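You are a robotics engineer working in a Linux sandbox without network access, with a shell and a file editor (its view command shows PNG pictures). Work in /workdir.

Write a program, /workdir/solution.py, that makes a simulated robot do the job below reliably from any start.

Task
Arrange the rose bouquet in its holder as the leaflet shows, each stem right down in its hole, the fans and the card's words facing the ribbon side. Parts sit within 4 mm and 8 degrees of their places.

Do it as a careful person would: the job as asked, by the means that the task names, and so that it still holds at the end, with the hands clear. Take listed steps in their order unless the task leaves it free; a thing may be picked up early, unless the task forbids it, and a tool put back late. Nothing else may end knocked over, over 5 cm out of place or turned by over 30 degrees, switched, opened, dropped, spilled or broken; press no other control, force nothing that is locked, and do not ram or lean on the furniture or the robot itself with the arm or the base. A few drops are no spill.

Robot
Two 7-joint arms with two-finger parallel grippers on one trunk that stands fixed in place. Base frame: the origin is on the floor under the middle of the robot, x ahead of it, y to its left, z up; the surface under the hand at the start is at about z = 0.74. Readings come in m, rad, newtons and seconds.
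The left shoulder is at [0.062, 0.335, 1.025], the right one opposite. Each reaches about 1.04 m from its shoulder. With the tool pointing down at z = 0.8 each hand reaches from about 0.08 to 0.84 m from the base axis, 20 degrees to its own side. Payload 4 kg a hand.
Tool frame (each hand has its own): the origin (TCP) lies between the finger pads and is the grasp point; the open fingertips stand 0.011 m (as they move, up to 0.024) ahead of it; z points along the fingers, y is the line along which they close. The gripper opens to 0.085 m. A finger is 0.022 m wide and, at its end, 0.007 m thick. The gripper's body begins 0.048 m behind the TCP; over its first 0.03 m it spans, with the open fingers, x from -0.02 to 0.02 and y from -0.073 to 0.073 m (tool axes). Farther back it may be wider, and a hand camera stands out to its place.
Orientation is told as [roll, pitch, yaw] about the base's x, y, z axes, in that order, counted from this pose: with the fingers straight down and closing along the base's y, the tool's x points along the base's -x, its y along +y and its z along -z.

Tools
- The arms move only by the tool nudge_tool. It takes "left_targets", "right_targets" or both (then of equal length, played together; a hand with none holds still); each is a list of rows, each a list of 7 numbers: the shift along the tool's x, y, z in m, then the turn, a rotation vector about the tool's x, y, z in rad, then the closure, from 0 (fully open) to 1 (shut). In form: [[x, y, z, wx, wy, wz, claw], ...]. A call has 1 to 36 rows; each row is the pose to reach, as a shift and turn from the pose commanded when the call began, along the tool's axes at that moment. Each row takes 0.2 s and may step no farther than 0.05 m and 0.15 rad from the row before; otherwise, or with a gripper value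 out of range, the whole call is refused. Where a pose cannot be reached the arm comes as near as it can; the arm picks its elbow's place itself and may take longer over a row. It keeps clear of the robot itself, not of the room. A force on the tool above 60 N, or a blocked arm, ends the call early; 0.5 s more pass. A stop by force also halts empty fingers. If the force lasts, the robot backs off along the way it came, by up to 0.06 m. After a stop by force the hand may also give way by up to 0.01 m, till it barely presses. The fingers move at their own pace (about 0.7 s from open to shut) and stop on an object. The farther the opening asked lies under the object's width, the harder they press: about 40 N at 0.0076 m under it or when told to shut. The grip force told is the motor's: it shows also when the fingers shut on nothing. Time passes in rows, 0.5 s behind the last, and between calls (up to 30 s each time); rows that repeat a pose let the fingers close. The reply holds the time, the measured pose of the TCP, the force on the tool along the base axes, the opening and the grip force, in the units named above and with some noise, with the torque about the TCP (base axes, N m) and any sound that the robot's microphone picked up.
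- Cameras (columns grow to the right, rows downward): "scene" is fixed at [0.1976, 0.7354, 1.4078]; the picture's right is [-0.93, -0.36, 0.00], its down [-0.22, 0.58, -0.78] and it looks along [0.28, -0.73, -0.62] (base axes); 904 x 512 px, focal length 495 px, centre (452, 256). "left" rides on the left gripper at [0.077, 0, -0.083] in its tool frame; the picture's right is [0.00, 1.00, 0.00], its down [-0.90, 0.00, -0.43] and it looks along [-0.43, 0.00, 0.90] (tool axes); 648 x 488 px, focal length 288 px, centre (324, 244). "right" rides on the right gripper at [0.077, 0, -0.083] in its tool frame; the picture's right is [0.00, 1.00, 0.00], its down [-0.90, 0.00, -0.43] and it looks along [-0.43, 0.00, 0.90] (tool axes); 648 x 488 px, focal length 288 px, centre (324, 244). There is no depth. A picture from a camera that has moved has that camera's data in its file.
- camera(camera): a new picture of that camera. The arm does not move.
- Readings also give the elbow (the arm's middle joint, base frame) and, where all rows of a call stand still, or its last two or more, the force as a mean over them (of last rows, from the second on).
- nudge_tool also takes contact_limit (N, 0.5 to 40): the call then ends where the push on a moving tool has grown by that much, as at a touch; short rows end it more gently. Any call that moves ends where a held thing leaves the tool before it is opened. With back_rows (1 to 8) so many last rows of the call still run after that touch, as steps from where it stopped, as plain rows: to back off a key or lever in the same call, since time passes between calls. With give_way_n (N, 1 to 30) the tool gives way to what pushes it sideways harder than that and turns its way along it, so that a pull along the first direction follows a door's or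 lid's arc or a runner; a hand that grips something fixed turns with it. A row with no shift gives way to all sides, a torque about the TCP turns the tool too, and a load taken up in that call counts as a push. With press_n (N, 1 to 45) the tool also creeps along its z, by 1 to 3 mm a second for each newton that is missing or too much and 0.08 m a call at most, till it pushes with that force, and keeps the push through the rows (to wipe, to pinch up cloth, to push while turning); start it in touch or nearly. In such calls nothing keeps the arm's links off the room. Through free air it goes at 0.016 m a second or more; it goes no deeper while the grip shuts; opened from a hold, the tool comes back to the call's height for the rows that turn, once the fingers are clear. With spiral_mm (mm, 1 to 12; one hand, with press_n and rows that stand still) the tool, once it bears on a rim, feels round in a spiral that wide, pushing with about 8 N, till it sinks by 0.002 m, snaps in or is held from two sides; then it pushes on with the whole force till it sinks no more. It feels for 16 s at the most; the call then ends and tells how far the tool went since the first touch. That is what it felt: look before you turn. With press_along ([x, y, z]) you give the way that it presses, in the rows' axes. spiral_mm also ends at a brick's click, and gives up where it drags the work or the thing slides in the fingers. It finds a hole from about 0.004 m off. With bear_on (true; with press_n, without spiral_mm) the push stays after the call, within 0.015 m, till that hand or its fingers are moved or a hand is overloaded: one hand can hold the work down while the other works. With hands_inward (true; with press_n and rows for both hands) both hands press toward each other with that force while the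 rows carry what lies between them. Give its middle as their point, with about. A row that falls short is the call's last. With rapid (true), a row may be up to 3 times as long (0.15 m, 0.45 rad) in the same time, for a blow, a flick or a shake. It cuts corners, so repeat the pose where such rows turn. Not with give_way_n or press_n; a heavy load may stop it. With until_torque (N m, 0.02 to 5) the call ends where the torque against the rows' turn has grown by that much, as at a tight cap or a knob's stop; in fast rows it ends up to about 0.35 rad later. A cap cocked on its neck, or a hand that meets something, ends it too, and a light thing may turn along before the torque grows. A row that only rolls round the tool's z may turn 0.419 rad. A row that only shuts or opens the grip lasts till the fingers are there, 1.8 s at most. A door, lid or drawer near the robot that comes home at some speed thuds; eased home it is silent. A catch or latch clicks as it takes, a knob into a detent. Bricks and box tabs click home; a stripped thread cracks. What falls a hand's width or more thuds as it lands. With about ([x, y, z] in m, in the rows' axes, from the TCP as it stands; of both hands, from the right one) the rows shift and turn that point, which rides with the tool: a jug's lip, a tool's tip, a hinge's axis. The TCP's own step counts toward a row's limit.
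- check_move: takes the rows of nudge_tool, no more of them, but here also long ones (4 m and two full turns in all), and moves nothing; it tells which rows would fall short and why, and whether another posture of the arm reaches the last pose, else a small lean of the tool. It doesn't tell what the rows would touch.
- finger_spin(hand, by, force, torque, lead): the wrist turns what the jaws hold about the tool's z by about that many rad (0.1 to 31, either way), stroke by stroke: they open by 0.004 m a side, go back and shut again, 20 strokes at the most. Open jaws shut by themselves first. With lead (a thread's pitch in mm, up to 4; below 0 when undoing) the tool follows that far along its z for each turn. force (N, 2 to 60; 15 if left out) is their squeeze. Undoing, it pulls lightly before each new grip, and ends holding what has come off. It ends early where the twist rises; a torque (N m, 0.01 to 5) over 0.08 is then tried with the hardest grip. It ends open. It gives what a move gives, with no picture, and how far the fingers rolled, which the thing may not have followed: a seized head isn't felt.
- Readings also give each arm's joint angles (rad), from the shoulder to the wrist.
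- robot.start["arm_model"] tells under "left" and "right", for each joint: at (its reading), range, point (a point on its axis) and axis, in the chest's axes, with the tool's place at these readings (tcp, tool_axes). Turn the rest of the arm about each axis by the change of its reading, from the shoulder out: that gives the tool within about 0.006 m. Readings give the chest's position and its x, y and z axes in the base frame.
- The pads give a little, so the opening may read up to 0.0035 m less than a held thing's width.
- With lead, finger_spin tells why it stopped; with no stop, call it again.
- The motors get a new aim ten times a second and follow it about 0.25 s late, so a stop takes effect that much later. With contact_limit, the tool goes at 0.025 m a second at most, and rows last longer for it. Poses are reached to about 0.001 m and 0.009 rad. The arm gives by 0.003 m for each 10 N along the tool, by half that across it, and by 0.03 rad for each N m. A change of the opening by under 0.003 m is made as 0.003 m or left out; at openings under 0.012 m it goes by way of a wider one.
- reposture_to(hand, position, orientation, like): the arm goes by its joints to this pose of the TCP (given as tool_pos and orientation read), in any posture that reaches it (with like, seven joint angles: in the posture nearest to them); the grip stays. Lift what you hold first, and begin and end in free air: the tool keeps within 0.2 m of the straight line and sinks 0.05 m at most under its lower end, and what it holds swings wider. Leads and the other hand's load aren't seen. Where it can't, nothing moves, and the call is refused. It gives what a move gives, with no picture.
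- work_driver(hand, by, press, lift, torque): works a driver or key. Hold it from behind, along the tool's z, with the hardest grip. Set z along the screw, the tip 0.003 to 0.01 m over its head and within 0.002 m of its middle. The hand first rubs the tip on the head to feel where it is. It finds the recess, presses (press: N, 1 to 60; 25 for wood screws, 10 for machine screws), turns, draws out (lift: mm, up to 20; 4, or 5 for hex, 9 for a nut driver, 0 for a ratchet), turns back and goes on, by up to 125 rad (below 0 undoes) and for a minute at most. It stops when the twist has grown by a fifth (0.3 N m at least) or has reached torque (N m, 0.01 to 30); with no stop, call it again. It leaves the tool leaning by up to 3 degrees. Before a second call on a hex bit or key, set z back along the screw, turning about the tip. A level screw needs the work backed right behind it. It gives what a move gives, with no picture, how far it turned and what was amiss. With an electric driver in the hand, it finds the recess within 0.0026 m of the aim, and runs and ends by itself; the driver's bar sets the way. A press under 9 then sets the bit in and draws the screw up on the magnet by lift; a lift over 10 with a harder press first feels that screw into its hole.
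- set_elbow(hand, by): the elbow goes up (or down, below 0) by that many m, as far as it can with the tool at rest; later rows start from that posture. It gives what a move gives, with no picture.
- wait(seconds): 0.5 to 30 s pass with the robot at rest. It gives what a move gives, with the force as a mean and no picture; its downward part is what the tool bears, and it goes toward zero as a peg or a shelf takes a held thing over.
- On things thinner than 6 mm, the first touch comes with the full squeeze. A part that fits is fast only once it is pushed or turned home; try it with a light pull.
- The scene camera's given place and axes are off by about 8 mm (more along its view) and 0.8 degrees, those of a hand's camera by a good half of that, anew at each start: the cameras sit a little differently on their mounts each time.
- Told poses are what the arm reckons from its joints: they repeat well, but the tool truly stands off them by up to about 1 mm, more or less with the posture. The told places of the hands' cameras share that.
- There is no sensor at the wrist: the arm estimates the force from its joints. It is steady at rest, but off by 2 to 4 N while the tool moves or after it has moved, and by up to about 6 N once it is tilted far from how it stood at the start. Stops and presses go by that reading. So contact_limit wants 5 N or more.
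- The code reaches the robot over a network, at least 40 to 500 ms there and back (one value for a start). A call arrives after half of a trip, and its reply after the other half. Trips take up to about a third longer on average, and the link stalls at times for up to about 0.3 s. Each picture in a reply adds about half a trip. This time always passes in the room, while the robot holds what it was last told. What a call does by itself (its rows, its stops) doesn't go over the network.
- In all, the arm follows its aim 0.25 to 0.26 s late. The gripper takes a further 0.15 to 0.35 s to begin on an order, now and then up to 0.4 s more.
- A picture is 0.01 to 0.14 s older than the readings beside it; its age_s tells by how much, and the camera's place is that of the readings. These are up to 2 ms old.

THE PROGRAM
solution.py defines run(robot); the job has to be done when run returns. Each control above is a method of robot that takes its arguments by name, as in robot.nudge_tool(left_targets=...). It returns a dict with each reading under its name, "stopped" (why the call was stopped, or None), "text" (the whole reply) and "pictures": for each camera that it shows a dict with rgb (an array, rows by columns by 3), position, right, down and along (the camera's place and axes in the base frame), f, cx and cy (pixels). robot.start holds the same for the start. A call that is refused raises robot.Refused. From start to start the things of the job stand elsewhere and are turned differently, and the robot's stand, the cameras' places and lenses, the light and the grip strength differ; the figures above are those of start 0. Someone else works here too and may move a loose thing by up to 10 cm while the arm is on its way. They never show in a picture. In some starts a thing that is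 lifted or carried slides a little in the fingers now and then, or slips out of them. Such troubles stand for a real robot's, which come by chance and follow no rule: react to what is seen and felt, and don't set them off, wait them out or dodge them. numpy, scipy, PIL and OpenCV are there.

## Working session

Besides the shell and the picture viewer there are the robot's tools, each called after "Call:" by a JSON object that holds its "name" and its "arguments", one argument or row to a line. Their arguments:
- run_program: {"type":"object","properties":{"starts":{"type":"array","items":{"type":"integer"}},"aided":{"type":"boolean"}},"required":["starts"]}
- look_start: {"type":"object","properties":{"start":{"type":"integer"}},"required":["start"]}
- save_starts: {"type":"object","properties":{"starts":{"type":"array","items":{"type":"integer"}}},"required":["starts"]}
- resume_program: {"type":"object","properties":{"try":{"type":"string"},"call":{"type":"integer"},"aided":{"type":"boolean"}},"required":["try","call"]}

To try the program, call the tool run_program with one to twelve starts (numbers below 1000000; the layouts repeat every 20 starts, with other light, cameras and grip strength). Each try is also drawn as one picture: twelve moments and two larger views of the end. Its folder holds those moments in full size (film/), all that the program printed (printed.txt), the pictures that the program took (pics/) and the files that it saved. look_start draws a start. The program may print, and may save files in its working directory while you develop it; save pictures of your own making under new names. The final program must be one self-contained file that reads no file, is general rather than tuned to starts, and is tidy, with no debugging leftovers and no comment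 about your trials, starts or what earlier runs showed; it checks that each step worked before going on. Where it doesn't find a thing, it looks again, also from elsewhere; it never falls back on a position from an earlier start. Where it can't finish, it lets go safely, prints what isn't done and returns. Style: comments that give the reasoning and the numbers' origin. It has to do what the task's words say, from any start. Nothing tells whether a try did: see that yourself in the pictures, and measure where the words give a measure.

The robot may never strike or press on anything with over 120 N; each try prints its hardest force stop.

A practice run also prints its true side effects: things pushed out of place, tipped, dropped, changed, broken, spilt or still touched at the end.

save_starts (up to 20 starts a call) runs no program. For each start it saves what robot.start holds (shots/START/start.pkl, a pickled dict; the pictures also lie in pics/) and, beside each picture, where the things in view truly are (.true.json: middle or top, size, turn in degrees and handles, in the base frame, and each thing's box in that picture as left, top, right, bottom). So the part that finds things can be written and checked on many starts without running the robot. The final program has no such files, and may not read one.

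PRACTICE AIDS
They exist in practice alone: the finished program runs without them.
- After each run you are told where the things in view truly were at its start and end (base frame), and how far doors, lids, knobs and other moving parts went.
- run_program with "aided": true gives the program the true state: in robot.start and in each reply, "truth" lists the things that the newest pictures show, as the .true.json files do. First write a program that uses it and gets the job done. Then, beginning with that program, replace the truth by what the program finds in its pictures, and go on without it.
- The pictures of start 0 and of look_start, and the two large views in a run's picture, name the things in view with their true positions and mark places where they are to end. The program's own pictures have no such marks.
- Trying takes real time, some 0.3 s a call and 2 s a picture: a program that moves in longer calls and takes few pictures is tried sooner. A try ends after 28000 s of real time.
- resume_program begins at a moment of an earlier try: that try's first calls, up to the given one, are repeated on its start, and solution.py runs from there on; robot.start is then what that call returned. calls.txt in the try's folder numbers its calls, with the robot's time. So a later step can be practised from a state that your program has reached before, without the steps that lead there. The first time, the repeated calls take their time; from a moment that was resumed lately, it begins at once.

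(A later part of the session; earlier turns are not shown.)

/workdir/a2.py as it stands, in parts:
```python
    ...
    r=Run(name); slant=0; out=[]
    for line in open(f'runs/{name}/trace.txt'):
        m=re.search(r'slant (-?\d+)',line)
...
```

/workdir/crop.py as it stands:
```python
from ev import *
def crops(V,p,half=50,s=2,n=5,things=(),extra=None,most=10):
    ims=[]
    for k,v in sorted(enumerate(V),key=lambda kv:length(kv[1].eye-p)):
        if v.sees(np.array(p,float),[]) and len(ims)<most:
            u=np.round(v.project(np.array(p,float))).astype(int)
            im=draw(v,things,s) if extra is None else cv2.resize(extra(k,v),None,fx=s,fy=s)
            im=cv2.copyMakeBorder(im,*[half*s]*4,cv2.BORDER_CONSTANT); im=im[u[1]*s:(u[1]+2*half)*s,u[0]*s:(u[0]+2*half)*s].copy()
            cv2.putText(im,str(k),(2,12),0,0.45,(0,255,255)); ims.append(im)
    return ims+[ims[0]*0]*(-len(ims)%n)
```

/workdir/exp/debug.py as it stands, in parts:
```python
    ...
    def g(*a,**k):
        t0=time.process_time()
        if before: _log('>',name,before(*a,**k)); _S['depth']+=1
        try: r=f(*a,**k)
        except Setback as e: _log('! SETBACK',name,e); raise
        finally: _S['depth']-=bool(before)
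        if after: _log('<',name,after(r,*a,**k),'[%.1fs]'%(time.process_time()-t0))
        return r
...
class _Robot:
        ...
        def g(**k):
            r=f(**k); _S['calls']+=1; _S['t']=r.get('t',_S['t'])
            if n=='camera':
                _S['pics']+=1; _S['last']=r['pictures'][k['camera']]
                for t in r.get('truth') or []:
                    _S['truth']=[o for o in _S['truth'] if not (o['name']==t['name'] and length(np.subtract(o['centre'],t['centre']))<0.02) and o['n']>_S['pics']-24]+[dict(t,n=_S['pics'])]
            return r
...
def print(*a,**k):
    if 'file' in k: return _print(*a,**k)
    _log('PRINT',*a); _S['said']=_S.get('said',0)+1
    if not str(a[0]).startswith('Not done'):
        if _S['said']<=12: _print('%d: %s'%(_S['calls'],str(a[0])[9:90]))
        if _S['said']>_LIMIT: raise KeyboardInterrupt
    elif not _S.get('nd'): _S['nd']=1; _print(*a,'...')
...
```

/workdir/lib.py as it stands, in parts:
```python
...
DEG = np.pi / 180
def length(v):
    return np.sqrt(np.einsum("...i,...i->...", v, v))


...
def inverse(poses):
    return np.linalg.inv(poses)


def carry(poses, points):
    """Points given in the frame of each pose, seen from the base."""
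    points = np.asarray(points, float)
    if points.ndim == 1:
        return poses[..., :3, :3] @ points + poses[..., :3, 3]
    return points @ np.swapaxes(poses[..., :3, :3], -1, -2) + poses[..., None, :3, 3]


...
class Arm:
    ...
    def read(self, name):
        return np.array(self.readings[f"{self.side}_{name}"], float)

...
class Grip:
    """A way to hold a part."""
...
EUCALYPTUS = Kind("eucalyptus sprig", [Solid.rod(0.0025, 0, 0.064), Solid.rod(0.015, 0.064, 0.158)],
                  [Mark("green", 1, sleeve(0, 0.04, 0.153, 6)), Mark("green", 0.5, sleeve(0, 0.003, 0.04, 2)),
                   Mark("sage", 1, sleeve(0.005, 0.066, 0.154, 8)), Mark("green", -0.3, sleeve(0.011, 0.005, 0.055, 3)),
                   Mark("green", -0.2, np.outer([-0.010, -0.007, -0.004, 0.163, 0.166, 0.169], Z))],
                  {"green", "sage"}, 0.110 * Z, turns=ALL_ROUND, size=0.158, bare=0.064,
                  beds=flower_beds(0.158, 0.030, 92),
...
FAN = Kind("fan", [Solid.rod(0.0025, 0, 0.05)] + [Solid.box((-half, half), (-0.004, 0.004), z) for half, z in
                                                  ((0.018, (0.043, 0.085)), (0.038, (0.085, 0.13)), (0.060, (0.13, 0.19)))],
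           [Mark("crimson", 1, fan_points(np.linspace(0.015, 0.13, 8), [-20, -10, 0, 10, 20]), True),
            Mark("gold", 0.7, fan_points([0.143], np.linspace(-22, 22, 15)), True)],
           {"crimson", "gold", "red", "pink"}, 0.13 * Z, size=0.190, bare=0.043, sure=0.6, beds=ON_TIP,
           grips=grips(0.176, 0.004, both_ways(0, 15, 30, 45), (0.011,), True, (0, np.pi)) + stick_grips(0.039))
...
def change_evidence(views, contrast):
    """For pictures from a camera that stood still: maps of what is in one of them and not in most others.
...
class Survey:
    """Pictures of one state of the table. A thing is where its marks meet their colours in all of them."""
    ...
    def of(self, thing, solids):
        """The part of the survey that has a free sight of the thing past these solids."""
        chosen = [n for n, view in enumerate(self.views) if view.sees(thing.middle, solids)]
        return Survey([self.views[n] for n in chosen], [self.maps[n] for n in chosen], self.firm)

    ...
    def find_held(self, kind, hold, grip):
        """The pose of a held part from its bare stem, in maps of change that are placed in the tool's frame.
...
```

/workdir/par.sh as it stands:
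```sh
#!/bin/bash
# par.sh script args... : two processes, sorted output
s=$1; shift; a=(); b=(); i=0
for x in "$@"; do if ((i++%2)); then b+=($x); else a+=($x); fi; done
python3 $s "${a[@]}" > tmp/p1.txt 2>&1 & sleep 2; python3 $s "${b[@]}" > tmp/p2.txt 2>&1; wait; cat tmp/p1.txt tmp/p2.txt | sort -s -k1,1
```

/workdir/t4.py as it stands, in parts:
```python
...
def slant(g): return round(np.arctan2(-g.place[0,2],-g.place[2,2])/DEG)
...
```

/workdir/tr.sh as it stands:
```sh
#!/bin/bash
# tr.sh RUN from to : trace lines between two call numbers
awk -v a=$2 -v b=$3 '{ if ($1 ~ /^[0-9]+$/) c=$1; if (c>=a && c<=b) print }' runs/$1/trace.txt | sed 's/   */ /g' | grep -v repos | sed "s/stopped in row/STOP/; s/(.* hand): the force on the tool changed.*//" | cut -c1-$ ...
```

```bash
cd /workdir; cat > st.py <<'EOF'
import re,sys,glob
# seat statistics
for d in sys.argv[1:]:
    L=open(f'runs/{d}/trace.txt').read().split('\n'); cur=None; ch=None; w=[]; g=''
    for l in L:
        m=re.search(r'< choose (\w+) (\S+).*? t(\d+) .*slant (-?\d+) w([\d.]+) cost ([\d.]+) -> (.*?) \[',l)
        if m: ch=m.groups()
        m=re.search(r'< gauge_stem tip (\[.*?\]) tilt (\[.*?\]).*?(err\[.*?\]|$)',l)
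        if m: g=' '.join(m.groups()); g=re.sub(' +',' ',g)
        m=re.search(r'^ *(\d+).*> seat (.*) goal',l)
        if m: cur=[m.group(1),m.group(2)]; pokes=0; hard=0; w=[]; fz=[]
        if cur:
            m=re.search(r'nudge ([\d.]+) \[.*?\] F \[(.*?)\] w([\d.]+) g(\d+)',l)
            if m:
                w.append(m.group(3)); gf=m.group(4); fz.append(m.group(2).split()[2]+('!' if 'stopped' in l else '')); hard+=m.group(1)=='12.0'
            m=re.search(r'let_go off \[(.*?)\]',l)
            if m or 'SETBACK seat' in l:
                if 'strip' not in cur[1]: print(d[-3:],cur[0],cur[1][:9],cur[1][-15:-4].replace(' of the',''),ch[0][0],'t'+ch[2],'sl'+ch[3],'w',w and (w[0],w[-1]),'g',w and gf,'n',len(fz),'H'*hard,re.sub(' +',' ',m.group(1)) if m else 'FAIL','|',g)
                cur=None
EOF
python3 st.py 021_start101 021_start103 021_start104 022_start106 022_start107 022_start108 022_start109 022_start120 022_start122 > tmp/s.txt; grep eucal tmp/s.txt | tr -d "'"; echo; grep -v eucal tmp/s.txt | grep ^1[02][02-9] | grep -v "^10[34]" | awk '{print}' | grep -v " n 4 " | tr -d "'"; grep -v eucal tmp/s.txt | grep -c " n 4 "
```

```text
101 1612 eucalyptu of the back r t92 sl60 w (24.8, 24.4) g 31 n 4   0.8 0. -2.9 | [-5.1 -0.7 -0.3] [0.1 0.1] err[-0.4 0.5 -0.4]
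101 1731 eucalyptu of the back r t92 sl60 w (24.8, 24.8) g 31 n 4  FAIL | [-4.6 -3.3 -1.1] [0.2 1.2] err[ 0.5 0. -0.4]
101 1770 eucalyptu of the back r t92 sl60 w (24.8, 24.8) g 30 n 4   0.7 -0.8 -3.8 | [-6.1 -2.6 -0.9] [0.6 1.3] err[-0.6 0.6 -1.4]
104 1005 eucalyptu of the back r t1 sl0 w (31.2, 31.2) g 32 n 4  FAIL | [ 0.9 1.2 -0.8] [-2.2 -0.7] err[-0.7 -0.5 0.2]
104 1043 eucalyptu of the back r t1 sl0 w (29.6, 29.6) g 32 n 4  FAIL | [ 0.8 0.8 -0.6] [-2. -0.5] err[-0.2 -0.1 -0. ]
104 1081 eucalyptu of the back r t1 sl0 w (29.6, 29.6) g 31 n 4  FAIL | [ 0.1 1.5 -0.7] [-1.7 -0.8] err[-0.5 -0.4 -0.9]
104 1172 eucalyptu of the back r t93 sl-60 w (20.8, 20.8) g 32 n 4   0.7 -0.6 -2.4 | [-6.9 -9.1 -5.9] [4.2 3.4] err[-0.4 -0. -0.5]
104 1263 eucalyptu of the back r t92 sl-60 w (24.8, 24.8) g 31 n 4  FAIL | [ 3.4 -2.5 -2.5] [0.5 1.2] err[ 0.6 -1.1 0.3]
104 1301 eucalyptu of the back r t92 sl-60 w (24.0, 24.0) g 31 n 4   0.5 -0.2 -2.1 | [ 3.2 -10. -3. ] [0.6 3.6] err[ 0.8 0.1 -0.1]
106 1114 eucalyptu of the back r t93 sl-60 w (24.8, 24.8) g 44 n 4   0.2 -0.1 -1.3 | [6.2 0.6 0.2] [-0.9 -0.5] err[2.2 1.3 0.8]
107 1947 eucalyptu of the back r t92 sl60 w (24.4, 24.4) g 43 n 4  -0.1 -0.1 -2.7 | [-5.9 -3.9 -1.9] [0.4 1.1] err[-1.1 0.5 -1.3]
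107 2204 eucalyptu of the back r t92 sl-40 w (24.4, 24.4) g 44 n 4  -0.6 0.7 -0.9 | [ 3. -5.7 -2.3] [0.4 2.1] err[ 0.2 -1.1 0.2]
108 974 eucalyptu of the back r t0 sl0 w (30.8, 30.8) g 26 n 4  -0.2 -0. -0.2 | [ 1.4 -0.7 0.8] [-2.1 0.2] err[-0.4 0. 1.3]
108 1027 eucalyptu of the back r t1 sl15 w (21.6, 21.2) g 26 n 5 H  0.9 1.4 13.8 | [ 0.2 -3.8 -3.4] [-3.6 1.2] err[0.3 0.6 1.3]
108 1567 eucalyptu of the back r t96 sl15 w (23.9, 23.9) g 27 n 5 H  0.5 -0.3 13.1 | [-2.4 1.9 -0.9] [ 2.6 -0.6] err[0.4 0.1 1. ]
108 1758 eucalyptu of the back l t93 sl60 w (23.6, 23.6) g 27 n 4  -0.7 -0.3 1.8 | [-5.1 7.6 -1.8] [ 0.7 -3.6] err[-1.9 -1.6 1.9]
109 1058 eucalyptu of the back r t2 sl0 w (29.9, 29.9) g 37 n 4  -0.5 0. -3.2 | [ 1. 1. -0.6] [-1.4 0.2] err[ 0.8 0.6 -0.2]
109 3616 eucalyptu of the back r t93 sl60 w (22.4, 22.1) g 37 n 5 H  1.2 2.6 14.1 | [-18. 3.4 -1.6] [ 5.2 -0.7] err[-1.7 -0.6 -0.4]
120 928 eucalyptu of the back r t4 sl0 w (31.6, 31.6) g 21 n 4   0.5 0.5 -2.1 | [ 0.8 0.9 -0.4] [-2. -0.4] err[0.5 0.5 0.8]
120 1018 eucalyptu of the back r t92 sl-60 w (23.5, 23.5) g 20 n 5 H  0.5 0.9 14.  | [ 9.9 -4.7 -2. ] [-2.4 1.5] err[ 1.4 -1.2 -0.2]
120 1301 eucalyptu of the back r t92 sl-50 w (24.0, 24.0) g 21 n 14  -4.2 -2.3 0.3 | [ 4.6 -5.6 -1.5] [0. 2.5] err[ 1.4 -0.6 -0.6]
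122 865 eucalyptu of the back l t88 sl-60 w (22.1, 22.1) g 30 n 4  -0.2 0.5 -0.4 | [-1.3 14.9 -3.9] [ 1.1 -5.3] err[ 0.5 -0.4 0.4]
122 993 eucalyptu of the back r t92 sl-50 w (24.4, 24.4) g 30 n 4  -0.2 0.4 -1.5 | [ 2. -7.2 -3.8] [0.8 2.7] err[ 0.2 -0.7 -0.6]

106 375 white ros f the front r t1 sl0 w (41.3, 41.3) g 43 n 7  -1.2 2.8 3.5 | [-1.9 -2.9 2.2] [0.9 1.3] err[-1.5 -0. 2.7]
106 553 red rose   the middle r t2 sl0 w (41.3, 41.3) g 44 n 5 H  1. -0.2 16.6 | [-0.9 -2.1 2.3] [3.8 4.8] err[3.1 1.7 1.1]
106 612 red rose   the middle r t2 sl0 w (41.3, 41.3) g 43 n 1  FAIL | [ 9.6 2.1 46.4] [-25.4 -11.3] err[ 1.2 -16.4 -1.4]
106 844 white ros  the middle r t81 sl30 w (40.8, 40.8) g 44 n 5  2.4 0.2 3.4 | [-2.7 -2.8 0.7] [-0.9 0.4] err[-2.9 -0.6 2.1]
106 907 red rose  of the back r t101 sl60 w (41.5, 41.5) g 42 n 8 H -1.5 2.5 10.7 | [-3.3 1.7 -0.6] [2.1 2.9] err[1.2 4.4 1.6]
107 342 pink rose f the front r t82 sl-50 w (41.6, 41.6) g 43 n 8  -0.9 1.9 0.3 | [-0.2 1.8 -0.6] [ 1.9 -0.8] err[ 1.8 -0.8 -0.9]
107 2254 card in t ard in the  r t89 sl0 w (4.7, 4.7) g 40 n 5 H  0.5 -0. 6.  | [ 3. -5.7 -2.3] [0.4 2.1] err[ 0.2 -1.1 0.2]
108 916 red rose  of the back r t89 sl60 w (41.6, 41.6) g 26 n 5 H -0.5 0.3 13.5 | [-0.9 1. -1.2] [-3.1 5.1] err[-4.6 0.9 -0.8]
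108 1875 fan in so fan in sock l t2 sl0 w (4.0, 4.0) g 23 n 7  -1.3 2.1 -3.3 | [-2.9 0.7 1.4] [ 0.5 -0.4] 
120 871 red rose  of the back r t85 sl-60 w (40.8, 40.8) g 20 n 5 H -0. 0.7 10.8 | [-1.3 -0.1 -2.3] [ 3.4 -1.1] err[ 1.9 0.7 -1.9]
99
```

```bash
cd /workdir; ./tr.sh 022_start108 916 931 130; ./tr.sh 022_start120 871 886 130; ./tr.sh 022_start106 553 567 130;  ./tr.sh 022_start106 907 928 130; ./tr.sh 022_start107 2254 2266 130; ./tr.sh 022_start107 342 365 130
```

```text
 916 1557.5 < find_held 0.87 pics [910, 912, 914, 916] [0.1s]
 916 1557.5 < gauge_stem tip [-0.9 1. -1.2] tilt [-3.1 5.1] red r@[ 0.418 -0.224 0.919] t63 s0.00 err[-4.6 0.9 -0.8] tt61 [1.0s]
 916 1557.5 > seat red rose in hole 2 of the back row goal [0.4079 0.0957 0.794 ]
 923 1570.7 < follow holder moved False 0.07 pics [923] [0.1s]
 924 1576.5 r nudge 6.0 [0.4081 0.0714 0.9402] F [ 3.7 -0.3 1.5] w41.6 g27 
 925 1577.4 r nudge 6.0 [0.4081 0.0718 0.9389] F [3.2 0.4 1.7] w41.6 g26 
 927 1582.5 r nudge 6.0 [0.4071 0.0717 0.9203] F [2.2 0.4 1.1] w41.6 g27 
 928 1584.9 r nudge 7.0 [0.4077 0.0717 0.9112] F [2.5 0.2 1.4] w41.6 g27 STOP 9 
 929 1587.2 r nudge 12.0 [0.4075 0.0716 0.9093] F [2.8 0. 1.9] w41.6 g26 STOP 9 
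 930 1588.2 > let_go off [-0.5 0.3 13.5] mm
 931 1589.8 r nudge [0.4073 0.0716 0.9102] F [3. 0. 0.1] w47.2 g0 
 871 1542.3 < find_held 0.77 pics [865, 867, 869, 871] [0.1s]
 871 1542.3 < gauge_stem tip [-1.3 -0.1 -2.3] tilt [ 3.4 -1.1] red r@[ 0.394 -0.239 0.896] t64 s0.00 err[ 1.9 0.7 -1.9] tt61 [0.8s
 871 1542.3 > seat red rose in hole 4 of the back row goal [ 0.4002 -0.0309 0.794 ]
 877 1552.7 < follow holder moved False 0.01 pics [877] [0.1s]
 878 1558.6 r nudge 6.0 [ 0.4008 -0.0429 0.9366] F [-1.8 0.1 -0.2] w40.8 g20 
 879 1559.6 r nudge 6.0 [ 0.4009 -0.0429 0.9368] F [-1.9 0.1 -0.2] w40.8 g19 
 881 1564.6 r nudge 6.0 [ 0.3998 -0.042 0.9188] F [-3.3 1. 3. ] w40.8 g20 
 882 1567.2 r nudge 7.0 [ 0.3998 -0.0423 0.9088] F [-2.2 -1.2 4. ] w40.8 g20 STOP 10 
 883 1570.6 r nudge 12.0 [ 0.4003 -0.042 0.9032] F [-2.8 -1.4 8.1] w40.8 g20 STOP 14 
 884 1571.6 > let_go off [-0. 0.7 10.8] mm
 885 1573.7 r nudge [ 0.4008 -0.0423 0.9047] F [-2.5 -0.8 -1.2] w46.7 g0 
 886 1576.7 > choose 2
 886 1576.7 < choose right eucal@[ 0.583 -0.275 0.827] t4 s0.83 err[ 0.7 1. -0.2] tt5 slant 0 w0.029 cost 0.4 -> eucalyptus sprig 
 886 1576.7 > inspect right
 553 1025.5 < find_held 0.48 pics [547, 549, 551, 553] [0.1s]
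 553 1025.5 < gauge_stem tip [-0.9 -2.1 2.3] tilt [3.8 4.8] red r@[ 0.422 -0.206 0.966] t6 s0.00 err[3.1 1.7 1.1] tt1 [0.5s]
 553 1025.5 > seat red rose in hole 1 of the middle row goal [ 0.5976 -0.042 0.774 ]
 560 1038.4 < follow holder moved False 0.31 pics [560] [0.0s]
 561 1043.7 r nudge 6.0 [ 0.6031 -0.0357 0.9161] F [-0.6 0.8 1.5] w41.3 g42 
 562 1044.8 r nudge 6.0 [ 0.6031 -0.0356 0.9164] F [-0.5 0.9 1.5] w41.3 g43 
 564 1050.3 r nudge 6.0 [ 0.6025 -0.0352 0.9005] F [-1.1 0.6 5.2] w41.3 g43 
 565 1052.7 r nudge 7.0 [ 0.6038 -0.0351 0.8935] F [1.3 2. 2. ] w41.3 g43 STOP 8 
 566 1056.1 r nudge 12.0 [ 0.6042 -0.0349 0.8891] F [1.3 1.5 2.7] w41.3 g44 STOP 13 
 567 1057.4 > let_go off [ 1. -0.2 16.6] mm
 907 1720.0 < find_held 0.92 pics [901, 903, 905, 907] [0.1s]
 907 1720.0 < gauge_stem tip [-3.3 1.7 -0.6] tilt [2.1 2.9] red r@[ 0.574 -0.319 0.897] t58 s0.00 err[1.2 4.4 1.6] tt59 [1.0s]
 907 1720.0 > seat red rose in hole 2 of the back row goal [ 0.5827 -0.0992 0.794 ]
 913 1732.0 < follow holder moved False 0.01 pics [913] [0.1s]
 914 1737.3 r nudge 6.0 [ 0.5811 -0.1085 0.9347] F [-1.5 2.5 0.8] w41.5 g42 
 915 1738.5 r nudge 6.0 [ 0.5811 -0.1086 0.9363] F [-1.8 1.7 -0.2] w41.5 g43 
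 917 1743.3 r nudge 6.0 [ 0.5813 -0.1083 0.9243] F [-1.8 1.8 2.9] w41.5 g42 STOP 14 
 920 1749.7 r nudge 6.0 [ 0.584 -0.1084 0.9231] F [-0.8 2.9 1.7] w41.5 g43 STOP 14 
 923 1755.5 r nudge 6.0 [ 0.5827 -0.1063 0.9277] F [-1.5 2.8 2.3] w41.5 g42 STOP 10 
 926 1762.3 r nudge 6.0 [ 0.5793 -0.1065 0.9169] F [-1.6 2.2 0.7] w41.5 g42 
 927 1765.2 r nudge 7.0 [ 0.5798 -0.1065 0.9044] F [-1.4 1.8 0.8] w41.5 g43 STOP 10 
 928 1768.0 r nudge 12.0 [ 0.58 -0.1068 0.9023] F [-0.1 1.8 0.6] w41.5 g42 STOP 10 
2254 4039.4 > seat card in the rack goal [ 0.4367 -0.4112 0.748 ]
2261 4047.2 < follow rack moved False 0.39 pics [2261] [0.1s]
2262 4052.0 r nudge 6.0 [ 0.4487 -0.4316 0.8337] F [-0.6 0.5 2.8] w4.7 g41 
2263 4053.0 r nudge 6.0 [ 0.4485 -0.4315 0.8352] F [-0.6 1. 1.9] w4.7 g41 
2265 4058.2 r nudge 6.0 [ 0.4484 -0.4311 0.8158] F [-0.9 0.5 2.8] w4.7 g41 
2266 4060.1 r nudge 7.0 [ 0.449 -0.4314 0.8105] F [-0.1 -0.6 3.3] w4.7 g40 STOP 7 
 342 601.8 < find_held 0.93 pics [336, 338, 340, 342] [0.1s]
 342 601.8 < gauge_stem tip [-0.2 1.8 -0.6] tilt [ 1.9 -0.8] pink @[ 0.424 -0.196 0.929] t52 s0.00 err[ 1.8 -0.8 -0.9] tt52 [0.7s]
 342 601.8 > seat pink rose in hole 1 of the front row goal [ 0.5224 -0.0287 0.754 ]
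 349 614.6 < follow holder moved False 0.32 pics [349] [0.0s]
 350 620.6 r nudge 6.0 [ 0.5289 -0.0355 0.8959] F [-0.1 1.7 3. ] w41.6 g42 
 351 621.6 r nudge 6.0 [ 0.529 -0.0355 0.8973] F [0.1 0.4 2.9] w41.6 g42 
 353 626.7 r nudge 6.0 [ 0.5299 -0.035 0.8804] F [-1.3 2. 6.5] w41.6 g43 
 354 628.5 r nudge 7.0 [ 0.5304 -0.0349 0.8787] F [-1.4 -0.5 5.3] w41.6 g43 STOP 5 
 357 634.2 r nudge 6.0 [ 0.5321 -0.0356 0.8867] F [-1.1 1.2 2.4] w41.6 g43 STOP 11 
 360 640.7 r nudge 6.0 [ 0.5305 -0.033 0.8822] F [0.7 1.3 3.9] w41.6 g43 STOP 17 
 363 647.5 r nudge 6.0 [ 0.528 -0.0329 0.8778] F [-1.2 1.3 2.4] w41.6 g42 
 364 651.7 r nudge 7.0 [ 0.5282 -0.0333 0.8531] F [-2.5 1.3 2.9] w41.6 g43 STOP 18 
 365 652.8 > let_go off [-0.9 1.9 0.3] mm
```

```bash
cd /workdir; cat > c6.py <<'EOF'
from crop import *
import re
for name in sys.argv[1:]:
  r=Run(name); T=open(f'runs/{name}/trace.txt').read()
  for l in r.all('gauge'):
    kind=KINDS[l['kind']]
    if kind is FAN: continue
    V=r.of(l)
    for v,t in zip(V,l['told']): v.told=t
    g=Grip(l['grip'],0,0,True)
    if not (kind is EUCALYPTUS or abs(slant(g))>35): continue
    f=Survey(V,change_evidence(V,0.45)).find_held(kind,l['hold'],g)
    nxt=r.snaps[min(c for c in r.snaps if c>l['call'])]; side=nxt['side']
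    if side==V[0].arm.side: continue
    out=[]
    for sn in (V[-1].snap,nxt):
        Tl=sn['tools'][side]; c=carry(Tl@f.place,kind.size/2*Z); t=min([t for t in sn['truth'] if t['n']==sn['n']] or [None],key=lambda t:t and length(c-t['centre']))
        if t is None: out.append('-'); continue
        e=(t['centre']-c)*1e3; el=(Tl@f.place)[:3,:3].T@e
        out.append(f"e(part frame){el.round(1)} t{np.arccos((Tl@f.place)[2,2])/DEG:.1f} tt{t.get('tilt')}")
    c=carry(nxt['tools'][side]@l['found'],kind.size/2*Z)
    m=re.search(r'let_go off (\[.*?\])|SETBACK seat',T[T.index('%4d '%nxt['call']):])
    print(name[-3:],l['call'],kind.name[:5],'sl',slant(g),'old-new tip',((inverse(f.place)@l['found'])[:2,3]*1e3).round(1),*out,m and m.group(1))
EOF
./par.sh c6.py 022_start108 022_start120 022_start122 022_start107 022_start109 021_start104 | sed 's/  */ /g'
```

```text
104 400 pink sl -40 old-new tip [-0.2 -0.1] e(part frame)[-0.7 1.1 0.7] t42.8 tt43 e(part frame)[-1.5 0.5 0.5] t0.9 tt1 [ 0.2 -0. -0.9]
104 856 red r sl 60 old-new tip [-0.1 -0.3] e(part frame)[ 0.7 -1.6 -0.1] t61.0 tt62 e(part frame)[ 1.1 -2.4 0.3] t2.6 tt1 [ 0.3 0.3 -3.1]
104 949 red r sl -50 old-new tip [-0.2 -0.8] e(part frame)[-1.5 -0.3 1.5] t51.6 tt51 e(part frame)[-1.4 -0.2 0.9] t0.8 tt0 [-0.1 0.4 -1.2]
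104 1005 eucal sl 0 old-new tip [-0.5 0.2] e(part frame)[ 0.9 -0.5 0. ] t2.6 tt2 e(part frame)[-0.1 0.3 0.9] t0.7 tt1 None
104 1043 eucal sl 0 old-new tip [ 0.1 -0.1] e(part frame)[0. 0.1 0.9] t2.0 tt2 e(part frame)[-0.2 0.3 1.4] t0.0 tt0 None
104 1081 eucal sl 0 old-new tip [-0. 0.1] e(part frame)[ 1.2 -0.6 1.4] t2.3 tt2 e(part frame)[0.6 0.2 1. ] t0.7 tt0 None
104 1172 eucal sl -60 old-new tip [-0. -0.] e(part frame)[-0.4 -0.4 0.4] t64.4 tt64 e(part frame)[-0.9 0. -0.4] t0.1 tt0 [ 0.7 -0.6 -2.4]
104 1263 eucal sl -60 old-new tip [ 0. -0.] e(part frame)[-0.2 0.5 -1.1] t60.5 tt61 e(part frame)[-1.3 -0.7 -1.2] t0.1 tt0 None
104 1301 eucal sl -60 old-new tip [ 0.1 -0. ] e(part frame)[-0.4 0.9 -0.3] t60.5 tt60 e(part frame)[-1.2 0.8 0.2] t0.4 tt0 [ 0.5 -0.2 -2.1]
107 342 pink sl -50 old-new tip [0.4 0.7] e(part frame)[-1.4 0.2 -0.6] t51.9 tt52 e(part frame)[-1.4 -0.1 0.5] t0.5 tt1 [-0.9 1.9 0.3]
107 517 pink sl 40 old-new tip [-0.2 -0.6] e(part frame)[1.4 0.7 0. ] t41.3 tt41 e(part frame)[-0. 0.3 0.6] t0.9 tt1 [ 0.7 -0.3 0.2]
107 684 white sl -40 old-new tip [0.2 0.6] e(part frame)[-0.3 -0.4 -0.2] t41.2 tt42 e(part frame)[-1. 0.3 0.3] t0.7 tt0 [ 0. 0.6 -0.2]
107 839 white sl -40 old-new tip [-0. 0.1] e(part frame)[-1.4 -0.8 3.9] t41.6 tt40 e(part frame)[-0.6 -1.2 4.1] t0.3 tt1 [ 0.7 -0.4 -4.1]
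107 930 red r sl -50 old-new tip [ 0.3 -0. ] e(part frame)[-0.6 0.9 -0.2] t48.9 tt49 e(part frame)[-1. 1. -0.3] t0.5 tt1 [ 0.6 -0.5 -1.9]
107 1023 red r sl -60 old-new tip [0.1 0.1] e(part frame)[-0.6 -0.6 -0.6] t61.2 tt61 e(part frame)[-0.8 -1.1 -0.3] t0.4 tt1 [-0.9 0.2 -0.8]
107 1947 eucal sl 60 old-new tip [-0.1 -0.7] e(part frame)[ 0.9 -2.3 0.1] t59.0 tt59 e(part frame)[ 0.7 -1.5 -0.7] t1.4 tt0 [ 0. -0.4 6.3]
107 2204 eucal sl -40 old-new tip [0.3 0.1] e(part frame)[-0.4 0.6 -1. ] t40.3 tt41 e(part frame)[-0.6 0.1 -1.1] t0.2 tt0 [-0.6 0.7 -0.9]
108 761 white sl -40 old-new tip [0.2 0.4] e(part frame)[-0.9 0.1 -0.7] t43.0 tt43 e(part frame)[-0.8 0. -0.4] t0.5 tt0 [ 0. -0. 1.]
108 916 red r sl 60 old-new tip [-0.1 -1.5] e(part frame)[ 1.1 -0.4 0.6] t62.9 tt61 e(part frame)[ 2.1 -1.9 0.4] t5.7 tt6 [-0.5 0.3 13.5]
108 974 eucal sl 0 old-new tip [-0.1 -0.3] e(part frame)[-0. 0.2 0.2] t2.1 tt2 e(part frame)[ 0.3 -0.3 0.1] t0.3 tt0 [-0.2 -0. -0.2]
108 1027 eucal sl 15 old-new tip [-0.1 -0.4] e(part frame)[-0.1 -0.3 -0.7] t18.5 tt18 e(part frame)[-1.6 3.7 -2.5] t0.8 tt5 [ 0.9 1.4 13.8]
108 1567 eucal sl 15 old-new tip [-0.1 -0.2] e(part frame)[-0.2 -0.2 -0.5] t12.7 tt13 e(part frame)[ 6. -2.3 -0.2] t0.3 tt3 [ 0.5 -0.3 13.1]
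108 1758 eucal sl 60 old-new tip [ 0.5 -1.6] e(part frame)[ 0.2 -1. -2.8] t59.6 tt59 e(part frame)[ 0.2 -0.4 -2.3] t0.2 tt1 [-0.7 -0.3 1.8]
109 403 pink sl -40 old-new tip [0.4 0.7] e(part frame)[-0.7 0.6 0.3] t42.2 tt42 e(part frame)[-0.3 0. 0.3] t0.6 tt0 [-0.3 -0.1 0. ]
109 490 pink sl 40 old-new tip [-0.2 -0.1] e(part frame)[ 1.5 0.1 -0.2] t43.1 tt42 e(part frame)[-0. 1. 0.7] t1.2 tt1 [-0.8 0.6 -0.2]
109 811 white sl 40 old-new tip [ 0. -0.1] e(part frame)[ 0.6 -0.1 -0.8] t41.1 tt41 e(part frame)[-0.3 1.2 -0. ] t0.5 tt0 [ 0.3 -0.2 0. ]
109 909 red r sl 50 old-new tip [-0.1 -0.8] e(part frame)[ 1.8 0.9 -0.8] t51.8 tt51 e(part frame)[ 1.6 2.1 -0.4] t2.0 tt0 [-0.1 -0.1 -1.8]
109 999 red r sl 60 old-new tip [-0. 0.] e(part frame)[ 1.5 -1. -1.1] t61.2 tt60 e(part frame)[ 1.6 -0.1 -0.8] t0.2 tt2 [ 0.7 -0.5 2.5]
109 1058 eucal sl 0 old-new tip [-0.2 -0.7] e(part frame)[-0.2 -0.3 0.3] t2.0 tt2 e(part frame)[0.2 0.5 0.3] t0.8 tt1 [-0.5 0. -3.2]
109 3616 eucal sl 60 old-new tip [ 0. -0.] e(part frame)[ 1.2 -1.2 -0.9] t54.9 tt55 e(part frame)[ 6.9 -8.1 -3.5] t0.5 tt7 [ 1.2 2.6 14.1]
120 568 red r sl 50 old-new tip [ 0. -0.] e(part frame)[ 1. -1.3 0. ] t50.6 tt51 e(part frame)[ 0.9 -0.4 -0.2] t0.2 tt0 [ 0.2 -0.4 -0.4]
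120 777 red r sl 60 old-new tip [ 0.1 -0.3] e(part frame)[ 1.2 2.3 -0. ] t60.5 tt60 e(part frame)[ 1.2 1.8 -0.4] t1.9 tt1 [ 0.2 -0. -3.9]
120 871 red r sl -60 old-new tip [-0.1 -0. ] e(part frame)[-2.3 1.3 -0.5] t63.4 tt61 e(part frame)[-2. 1. -0.2] t0.2 tt5 [-0. 0.7 10.8]
120 928 eucal sl 0 old-new tip [-0.1 0.2] e(part frame)[-0.3 -0.8 -0.8] t1.9 tt2 e(part frame)[ 0. 0.2 -0.7] t0.2 tt0 [ 0.5 0.5 -2.1]
120 1018 eucal sl -60 old-new tip [0.5 1.1] e(part frame)[-1.3 0.3 -1.2] t58.1 tt58 e(part frame)[-0.5 2.6 -1.8] t1.1 tt2 [ 0.5 0.9 14. ]
120 1301 eucal sl -50 old-new tip [0.3 0.6] e(part frame)[-1.1 -0.1 -0.5] t49.9 tt50 e(part frame)[-0.7 -1.4 -0.6] t0.4 tt2 [-4.2 -2.3 0.3]
122 379 pink sl 60 old-new tip [-0.5 0.7] e(part frame)[0.5 1. 0.3] t61.1 tt60 e(part frame)[0.6 1.2 0.2] t1.0 tt1 [-0.3 -0.1 0.3]
122 658 white sl 40 old-new tip [0. 0.1] e(part frame)[ 1.1 -0.7 -0.4] t41.7 tt41 e(part frame)[ 1.5 -0.6 0.1] t0.5 tt1 [ 0.3 -0.1 -0.3]
122 716 red r sl 50 old-new tip [0. 0.] e(part frame)[1.6 0.7 0.7] t51.4 tt51 e(part frame)[ 1.7 -0. 0.7] t0.5 tt1 [-0.5 0.7 -0.4]
122 810 red r sl 40 old-new tip [-0.2 -0.4] e(part frame)[ 1.5 -0.4 0.7] t40.8 tt40 e(part frame)[ 2.3 -0.3 0.7] t1.0 tt0 [ 0.3 0.1 -1. ]
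122 865 eucal sl -60 old-new tip [ 0.1 -0.7] e(part frame)[ 0.4 -0.2 -0.5] t61.5 tt61 e(part frame)[ 0.8 -0.4 -1.1] t0.9 tt1 [-0.2 0.5 -0.4]
122 993 eucal sl -50 old-new tip [0. 0.] e(part frame)[-0.9 0.4 0. ] t51.1 tt51 e(part frame)[-0.5 0.5 0.5] t0.1 tt0 [-0.2 0.4 -1.5]
```

```bash
cd /workdir; ./tr.sh 022_start109 1060 2400 165 | grep "< choose\|PRINT\|< lay_down" | sed 's/eucalyptus sprig/euc/; s/< choose//' | awk '!s[$1]++ || /PRINT/' | cut -d' ' -f2,4- | head -70
```

```text
2103.9 right eucal@[ 0.625 -0.049 0.753] t93 s0.90 err[-1.1 6.5 -1.8] tt92 slant 90 w0.029 cost 2.6 -> LAY [1.4s]
2120.1 right eucal@[ 0.625 -0.051 0.754] t94 s0.90 err[-1. 5.4 -1.4] tt92 slant 90 w0.0047 cost 2.9 -> LAY [0.9s]
2171.1 lay_down eucal@[ 0.491 -0.51 0.757] t92 s1.00 [3.2s]
2208.0 right eucal@[ 0.492 -0.513 0.755] t93 s0.91 err[-1. 2.1 -0.4] tt92 slant 90 w0.0047 cost 5.4 -> LAY [0.8s]
2254.3 lay_down eucal@[ 0.521 -0.51 0.757] t92 s1.00 err[27.6 5.1 1.6] tt92 [1.7s]
2273.9 right eucal@[ 0.522 -0.51 0.755] t93 s0.91 err[-0.7 1.8 -0.4] tt92 slant -90 w0.029 cost 7.9 -> LAY [0.7s]
2312.0 lay_down eucal@[ 0.55 -0.45 0.757] t92 s1.00 err[27.4 62.2 1.6] tt92 [1.1s]
2329.3 right eucal@[ 0.552 -0.448 0.755] t93 s0.90 err[-1.5 2.4 -0.4] tt92 slant -90 w0.0047 cost 10.4 -> LAY [0.8s]
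2357.4 Setback: the euc is no longer in the right hand
2433.2 right eucal@[ 0.551 -0.449 0.753] t92 s0.87 err[-2. 2.1 -1.8] tt92 slant -90 w0.029 cost 3.1 -> LAY [0.9s]
2459.0 right eucal@[ 0.552 -0.449 0.754] t93 s0.92 err[-1.2 2. -1.4] tt92 slant -90 w0.0047 cost 2.9 -> LAY [0.8s]
2497.5 lay_down eucal@[ 0.55 -0.45 0.757] t92 s1.00 err[-2.6 1.2 1.6] tt92 [1.2s]
2528.6 right eucal@[ 0.548 -0.45 0.754] t93 s0.91 err[-1.7 2.2 -0.7] tt92 slant -90 w0.029 cost 5.4 -> LAY [0.7s]
2568.7 lay_down eucal@[ 0.55 -0.45 0.757] t92 s1.00 err[0.4 2.2 1.6] tt92 [1.0s]
2586.5 right eucal@[ 0.552 -0.448 0.755] t93 s0.90 err[-1.8 2.1 -0.2] tt92 slant -90 w0.029 cost 8.1 -> LAY [0.8s]
2625.4 lay_down eucal@[ 0.55 -0.45 0.757] t92 s1.00 err[-3.6 0.2 1.6] tt92 [1.1s]
2642.1 right eucal@[ 0.55 -0.447 0.755] t93 s0.90 err[-1.9 2.9 -0.2] tt92 slant -90 w0.029 cost 10.5 -> LAY [0.8s]
2682.9 lay_down eucal@[ 0.55 -0.45 0.757] t92 s1.00 err[-1.6 0.2 1.6] tt92 [1.1s]
2700.9 right eucal@[ 0.556 -0.445 0.754] t93 s0.91 err[-2. 2.4 -0.6] tt92 slant -90 w0.029 cost 12.8 -> LAY [0.8s]
2740.1 lay_down eucal@[ 0.55 -0.45 0.757] t92 s1.00 err[-7.6 -2.8 1.6] tt92 [1.1s]
2758.2 right eucal@[ 0.552 -0.448 0.755] t93 s0.90 err[-1.6 2.6 -0.3] tt92 slant -90 w0.0047 cost 15.4 -> LAY [0.8s]
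2798.6 lay_down eucal@[ 0.55 -0.45 0.757] t92 s1.00 err[-3.6 1.2 1.6] tt92 [1.1s]
2816.5 right eucal@[ 0.549 -0.45 0.755] t93 s0.90 err[-1.2 1.6 -0.4] tt92 slant -90 w0.029 cost 17.8 -> LAY [0.8s]
2856.3 lay_down eucal@[ 0.55 -0.45 0.757] t92 s1.00 err[0.4 2.2 1.6] tt92 [1.1s]
2874.4 right eucal@[ 0.552 -0.447 0.755] t93 s0.91 err[-1.5 2.5 -0.3] tt92 slant -90 w0.029 cost 20.6 -> LAY [0.8s]
2915.6 lay_down eucal@[ 0.55 -0.45 0.757] t92 s1.00 err[-2.6 0.2 1.6] tt92 [1.1s]
2932.3 right eucal@[ 0.544 -0.45 0.754] t94 s0.90 err[-2.5 2.8 -0.6] tt92 slant -90 w0.029 cost 23.1 -> LAY [0.8s]
2972.8 lay_down eucal@[ 0.55 -0.45 0.757] t92 s1.00 err[4.4 3.2 1.6] tt92 [1.2s]
2990.7 right eucal@[ 0.546 -0.449 0.754] t94 s0.91 err[-1.9 2.9 -0.7] tt92 slant -90 w0.029 cost 25.4 -> LAY [0.8s]
3030.6 lay_down eucal@[ 0.55 -0.45 0.757] t92 s1.00 err[2.4 2.2 1.6] tt92 [1.1s]
3047.3 right eucal@[ 0.547 -0.451 0.754] t94 s0.91 err[-2.2 3.1 -0.9] tt92 slant -90 w0.0047 cost 27.9 -> LAY [0.8s]
3088.1 lay_down eucal@[ 0.55 -0.45 0.757] t92 s1.00 err[1.4 4.2 1.6] tt92 [1.1s]
3106.0 right eucal@[ 0.549 -0.452 0.754] t94 s0.91 err[-1.5 2.3 -0.7] tt92 slant -90 w0.029 cost 30.5 -> LAY [0.8s]
3145.6 lay_down eucal@[ 0.55 -0.45 0.757] t92 s1.00 err[0.4 4.2 1.6] tt92 [1.0s]
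3162.8 right eucal@[ 0.541 -0.453 0.754] t94 s0.91 err[-2.5 3.1 -1.1] tt92 slant -90 w0.0047 cost 32.9 -> LAY [0.7s]
3203.6 lay_down eucal@[ 0.55 -0.45 0.757] t92 s1.00 err[7.4 6.2 1.6] tt92 [1.0s]
3221.2 right eucal@[ 0.55 -0.451 0.755] t93 s0.90 err[-2.4 2.7 -0.5] tt92 slant -90 w0.029 cost 35.3 -> LAY [0.7s]
3260.3 lay_down eucal@[ 0.55 -0.45 0.757] t92 s1.00 err[-1.6 4.2 1.6] tt92 [1.0s]
3276.9 right eucal@[ 0.54 -0.454 0.754] t94 s0.90 err[-2.2 2.2 -1. ] tt92 slant -90 w0.0047 cost 37.9 -> LAY [0.8s]
3317.8 lay_down eucal@[ 0.55 -0.45 0.757] t92 s1.00 err[8.4 6.2 1.6] tt92 [1.0s]
3335.0 right eucal@[ 0.549 -0.45 0.754] t93 s0.91 err[-2.5 2.5 -0.8] tt92 slant -90 w0.0047 cost 40.4 -> LAY [0.8s]
3375.2 lay_down eucal@[ 0.55 -0.45 0.757] t92 s1.00 err[-0.6 3.2 1.6] tt92 [1.1s]
3392.9 right eucal@[ 0.547 -0.451 0.755] t94 s0.90 err[-2.2 1.8 -0.5] tt92 slant -90 w0.029 cost 42.9 -> LAY [0.8s]
3433.2 lay_down eucal@[ 0.55 -0.45 0.757] t92 s1.00 err[1.4 3.2 1.6] tt92 [1.1s]
3449.8 right eucal@[ 0.545 -0.45 0.754] t93 s0.91 err[-1.6 2.9 -0.7] tt92 slant -90 w0.0047 cost 45.4 -> LAY [0.7s]
3490.5 lay_down eucal@[ 0.55 -0.45 0.757] t92 s1.00 err[3.4 3.2 1.6] tt92 [1.0s]
3508.1 right eucal@[ 0.549 -0.452 0.754] t93 s0.90 err[-1.9 1.8 -0.6] tt92 slant -90 w0.0047 cost 47.9 -> LAY [0.7s]
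3546.9 lay_down eucal@[ 0.55 -0.45 0.757] t92 s1.00 err[-0.6 4.2 1.6] tt92 [1.2s]
3564.5 right eucal@[ 0.549 -0.451 0.754] t93 s0.90 err[-2.4 1.9 -0.5] tt92 slant -90 w0.029 cost 50.4 -> LAY [0.9s]
3605.9 lay_down eucal@[ 0.55 -0.45 0.757] t92 s1.00 err[-0.6 3.2 1.6] tt92 [1.1s]
3622.3 right eucal@[ 0.563 -0.393 0.928] t126 s0.62 err[-3.7 32.4 15.7] tt71 slant 90 w0.029 cost 52.8 -> LAY [2.4s]
3668.1 right eucal@[ 0.723 -0.253 0.935] t138 s0.77 slant 115 w0.029 cost 53.0 -> LAY [0.6s]
3707.8 None [0.0s]
3707.8 Setback: no part for the euc in hole 5 of the back row is to be seen
3789.1 left eucal@[0.686 0.11 0.81 ] t47 s0.87 slant 15 w0.029 cost 1.2 -> euc in hole 5 of the back row [1.7s]
3845.1 None [0.0s]
3845.1 Setback: no part for the euc in hole 5 of the back row is to be seen
3915.2 right eucal@[ 0.749 -0.166 0.939] t42 s0.77 slant -30 w0.029 cost 1.2 -> euc in hole 5 of the back row [0.7s]
3965.4 None [0.0s]
3965.4 Setback: no part for the euc in hole 5 of the back row is to be seen
4051.2 right eucal@[ 0.378 -0.528 0.751] t90 s0.63 err[-1.1 -3.3 -4.4] tt92 slant -90 w0.0047 cost 52.8 -> LAY [0.7s]
4072.8 right eucal@[ 0.377 -0.524 0.754] t93 s0.91 err[-1.9 1.1 -0.7] tt92 slant -90 w0.0047 cost 52.9 -> LAY [0.7s]
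4112.3 lay_down eucal@[ 0.431 -0.51 0.757] t92 s1.00 err[51.6 14.8 1.6] tt92 [1.2s]
4145.4 right eucal@[ 0.428 -0.505 0.755] t93 s0.90 err[-2.4 -0.1 0. ] tt92 slant -90 w0.029 cost 55.1 -> LAY [0.7s]
4187.9 lay_down eucal@[ 0.521 -0.51 0.757] t92 s1.00 err[90.6 -4.9 1.6] tt92 [1.2s]
4204.2 right eucal@[ 0.522 -0.511 0.755] t93 s0.91 err[-0.3 2.3 -0.4] tt92 slant -90 w0.029 cost 57.8 -> LAY [0.6s]
4242.8 lay_down eucal@[ 0.52 -0.48 0.757] t92 s1.00 err[-1.5 33.1 1.6] tt92 [1.2s]
4259.2 right eucal@[ 0.519 -0.481 0.755] t93 s0.91 err[-0.9 2.7 -0.4] tt92 slant -90 w0.029 cost 60.1 -> LAY [0.6s]
4298.6 lay_down eucal@[ 0.55 -0.45 0.757] t92 s1.00 err[30.4 34.2 1.6] tt92 [0.9s]
4315.1 right eucal@[ 0.562 -0.439 0.754] t93 s0.91 err[-1.6 2.6 -0.8] tt92 slant -90 w0.029 cost 62.7 -> LAY [0.7s]
```

```bash
cd /workdir; cat t4.py; cat ev.py | head -50
```

```text
from off import *
KINDS={k.name:k for k in (RED,PINK,WHITE,EUCALYPTUS,CARD,FAN,LOW,MEDIUM,TALL,HOLDER,RACK,LEAFLET,TABLE_TOP)}
def setup(k):
    cell=Cell(FakeRobot(k)); sc=cell.scene
    F=[Thing(KINDS[n],p,s,st) for n,p,s,st in pickle.load(open(f'/workdir/tmp/found{k}.pkl','rb'))]
    sc.table,sc.leaflet,sc.rack,sc.holder=F[:4]; sc.loose=F[4:]
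    sc.stands=[FAN_STAND.at(t.place) for t in sc.loose if t.kind is FAN]
    return cell,sc
def slant(g): return round(np.arctan2(-g.place[0,2],-g.place[2,2])/DEG)
def setq(arm,q):
    T=arm.forward(q)[0][0]; r=arm.readings; s=arm.side
    r[s+'_joint angles']=np.array(q); r[s+'_tool_pos']=T[:3,3]; r[s+'_orientation']=Rotation.from_matrix(T[:3,:3]@TOOL_AT_REST).as_euler('xyz')
def after(arm,v): setq(arm,arm.converge(shifted(v.tool,v.way_out)[None],arm.converge(v.tool[None],v.posture,10)[0],10)[0][0])
def play(cell,sc,routes=True):
    pl=Planner(cell); out=[]; ids={p:i for i,p in enumerate(sc.loose)}
    for a in (cell.left,cell.right): setq(a,cell.resting_posture(a)); a.follow=(lambda w,a=a:setq(a,w[-1]))
    def go(arm,q,what,**k):
        if routes and not cell.reach(arm,q,**k): out.append('!'+what)
        setq(arm,q)
    for it in range(40):
        if not sc.open_slots(): break
        step=sc.open_slots()[0].step; slots=[s for s in sc.open_slots() if s.step==step]
        parts=[p for p in sc.loose if any(s.kind is p.kind for s in slots)]
        plan=pl.choose(parts,slots)
        if plan:
            slot,part,arm=plan.slot,plan.part,plan.arm
            if plan.cost>2.0 or slot not in sc.slots: out.append(f"{'' if slot in sc.slots else '~' if part in parts else '~~'}{part.kind.name[:2]}{ids[part]}{'' if part.standing or part.kind in STRIPS else '_'}{'s' if plan.grip.width==STEM else ''}{arm.side[0].upper()}{slant(plan.grip)}:{plan.cost:.1f}")
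            arm.readings[arm.side+'_gripper_width']=plan.grip.opening
            go(arm,plan.pick.posture,'pick'); sc.loose.remove(part); arm.load,arm.grip,arm.hold=part,plan.grip,inverse(plan.grip.place); after(arm,plan.pick)
            arm.readings[arm.side+'_gripper_width']=plan.grip.width
            if slot:
                if slot.depth and routes:
                    try:
                        tools,q,lk=pl.station(arm,cell.other(arm),0); go(arm,q,'st'); go(cell.other(arm),lk,'watch',make_way=False)
                    except Setback: out.append('!station')
                v=pl.seat(arm,slot); new=Thing(part.kind,v.tool@arm.hold,1,True)
            else: v,new=pl.bed(arm,part.middle)
            go(arm,v.posture,'seat' if slot else 'bed'); after(arm,v); arm.load=None
            if slot in sc.slots: slot.part=new
            else: new.laid=part.laid+1; ids[new]=ids[part]; sc.loose.append(new)
        else:
            slot=slots[0]; part=next((p for p in parts if p.kind is slot.kind),None)
            if part is None: out.append('MISS')
            else:
                gs=[g for g in part.kind.grips if g.final]
                out.append(f"**{part.kind.name[:2]}{ids[part]}"+str([(len(pl.picks(a,part,gs)),len(pl.picks(a,part,part.kind.grips)),len(pl.seats(a,slot,gs,[inverse(g.place) for g in gs]))) for a in (cell.left,cell.right)]).replace(' ',''))
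                sc.loose.remove(part)
            slot.part=Thing(slot.kind,sc.goal(slot),1,True)
    return out
if __name__=='__main__':
  for k in map(int,sys.argv[1:]):
    t0=time.process_time(); print(k,' '.join(play(*setup(k))),round(time.process_time()-t0),flush=True)
from rp import *
def truth_of(views):
    T=[]
    for v in views:
        for t in v.snap['truth']:
            if not any(o['name']==t['name'] and np.abs(np.subtract(o['centre'],t['centre'])).max()<0.006 for o in T): T.append(t)
    return T
def data(n):
    if n.isdigit():
        cell,V,T=load(int(n)); return V['R']+V['L'],T
    r=Run(n); V=r.of(r.get('stock',0))
    for arm in (r.c.left,r.c.right):
        own=[v for v in V if v.arm is arm]
        if np.allclose(arm.mount,np.eye(4)): calibrate(arm,own); balance(arm,own)
    return V,truth_of(V)
def report(sc,T):
    out=[]
    for t in [sc.holder]+sc.loose:
        nm=t.kind.name.split(); key={'holder':'holder','rose':'rose','strip':nm[0],'card':'card','sprig':'euc','fan':'fan'}[nm[-1]]
        c=carry(t.place,{'holder':0.035}.get(key,-t.kind.size/2 if nm[-1]=='strip' else t.kind.size/2)*Z)
        tr=min([x for x in T if key in x['name']],key=lambda x:length(c-x['centre']),default=None)
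        if tr is None or key=='fan':
            if t.score<0.7: out.append(f'{key} {t.score:.2f}')
            continue
        e=length(c-tr['centre'])*1000; dt=np.arccos(min(1,t.axis[2]))/DEG-tr['tilt']
        if e>5 or abs(dt)>6 or t.score<0.5: out.append(f"{'**' if e>11 or abs(dt)>12 else ''}{nm[0][:3]}{tr['tilt']}:{e:.0f}/{dt:.0f}/{t.score:.2f}"+(f'@{t.middle.round(2)}'.replace(' ',',') if e>11 else ''))
    miss=collections.Counter(s.kind.name for s in sc.slots); miss.subtract(t.kind.name for t in sc.loose)
    return ' '.join(out)+(' MISSING '+str(list((+miss).elements()))+str([t['centre'] for t in T if 'rose' in t['name'] and min(length(carry(p.place,0.054*Z)-t['centre']) for p in sc.loose)>0.02]) if +miss else '')
if __name__=='__main__':
  for n in sys.argv[1:]:
    V,T=data(n); t0=time.process_time(); sc=Scene()
    try: sc.find_furniture(V); sc.take_stock(sc.survey(V),[])
    except Setback as e: print(n,e); continue
    print(n,report(sc,T),round(time.process_time()-t0),flush=True)
    pickle.dump([(t.kind.name,t.place,t.score,t.standing) for t in [sc.table,sc.leaflet,sc.rack,sc.holder]+sc.loose],open(f'tmp/found{n.split("start")[-1]}.pkl','wb'))
```

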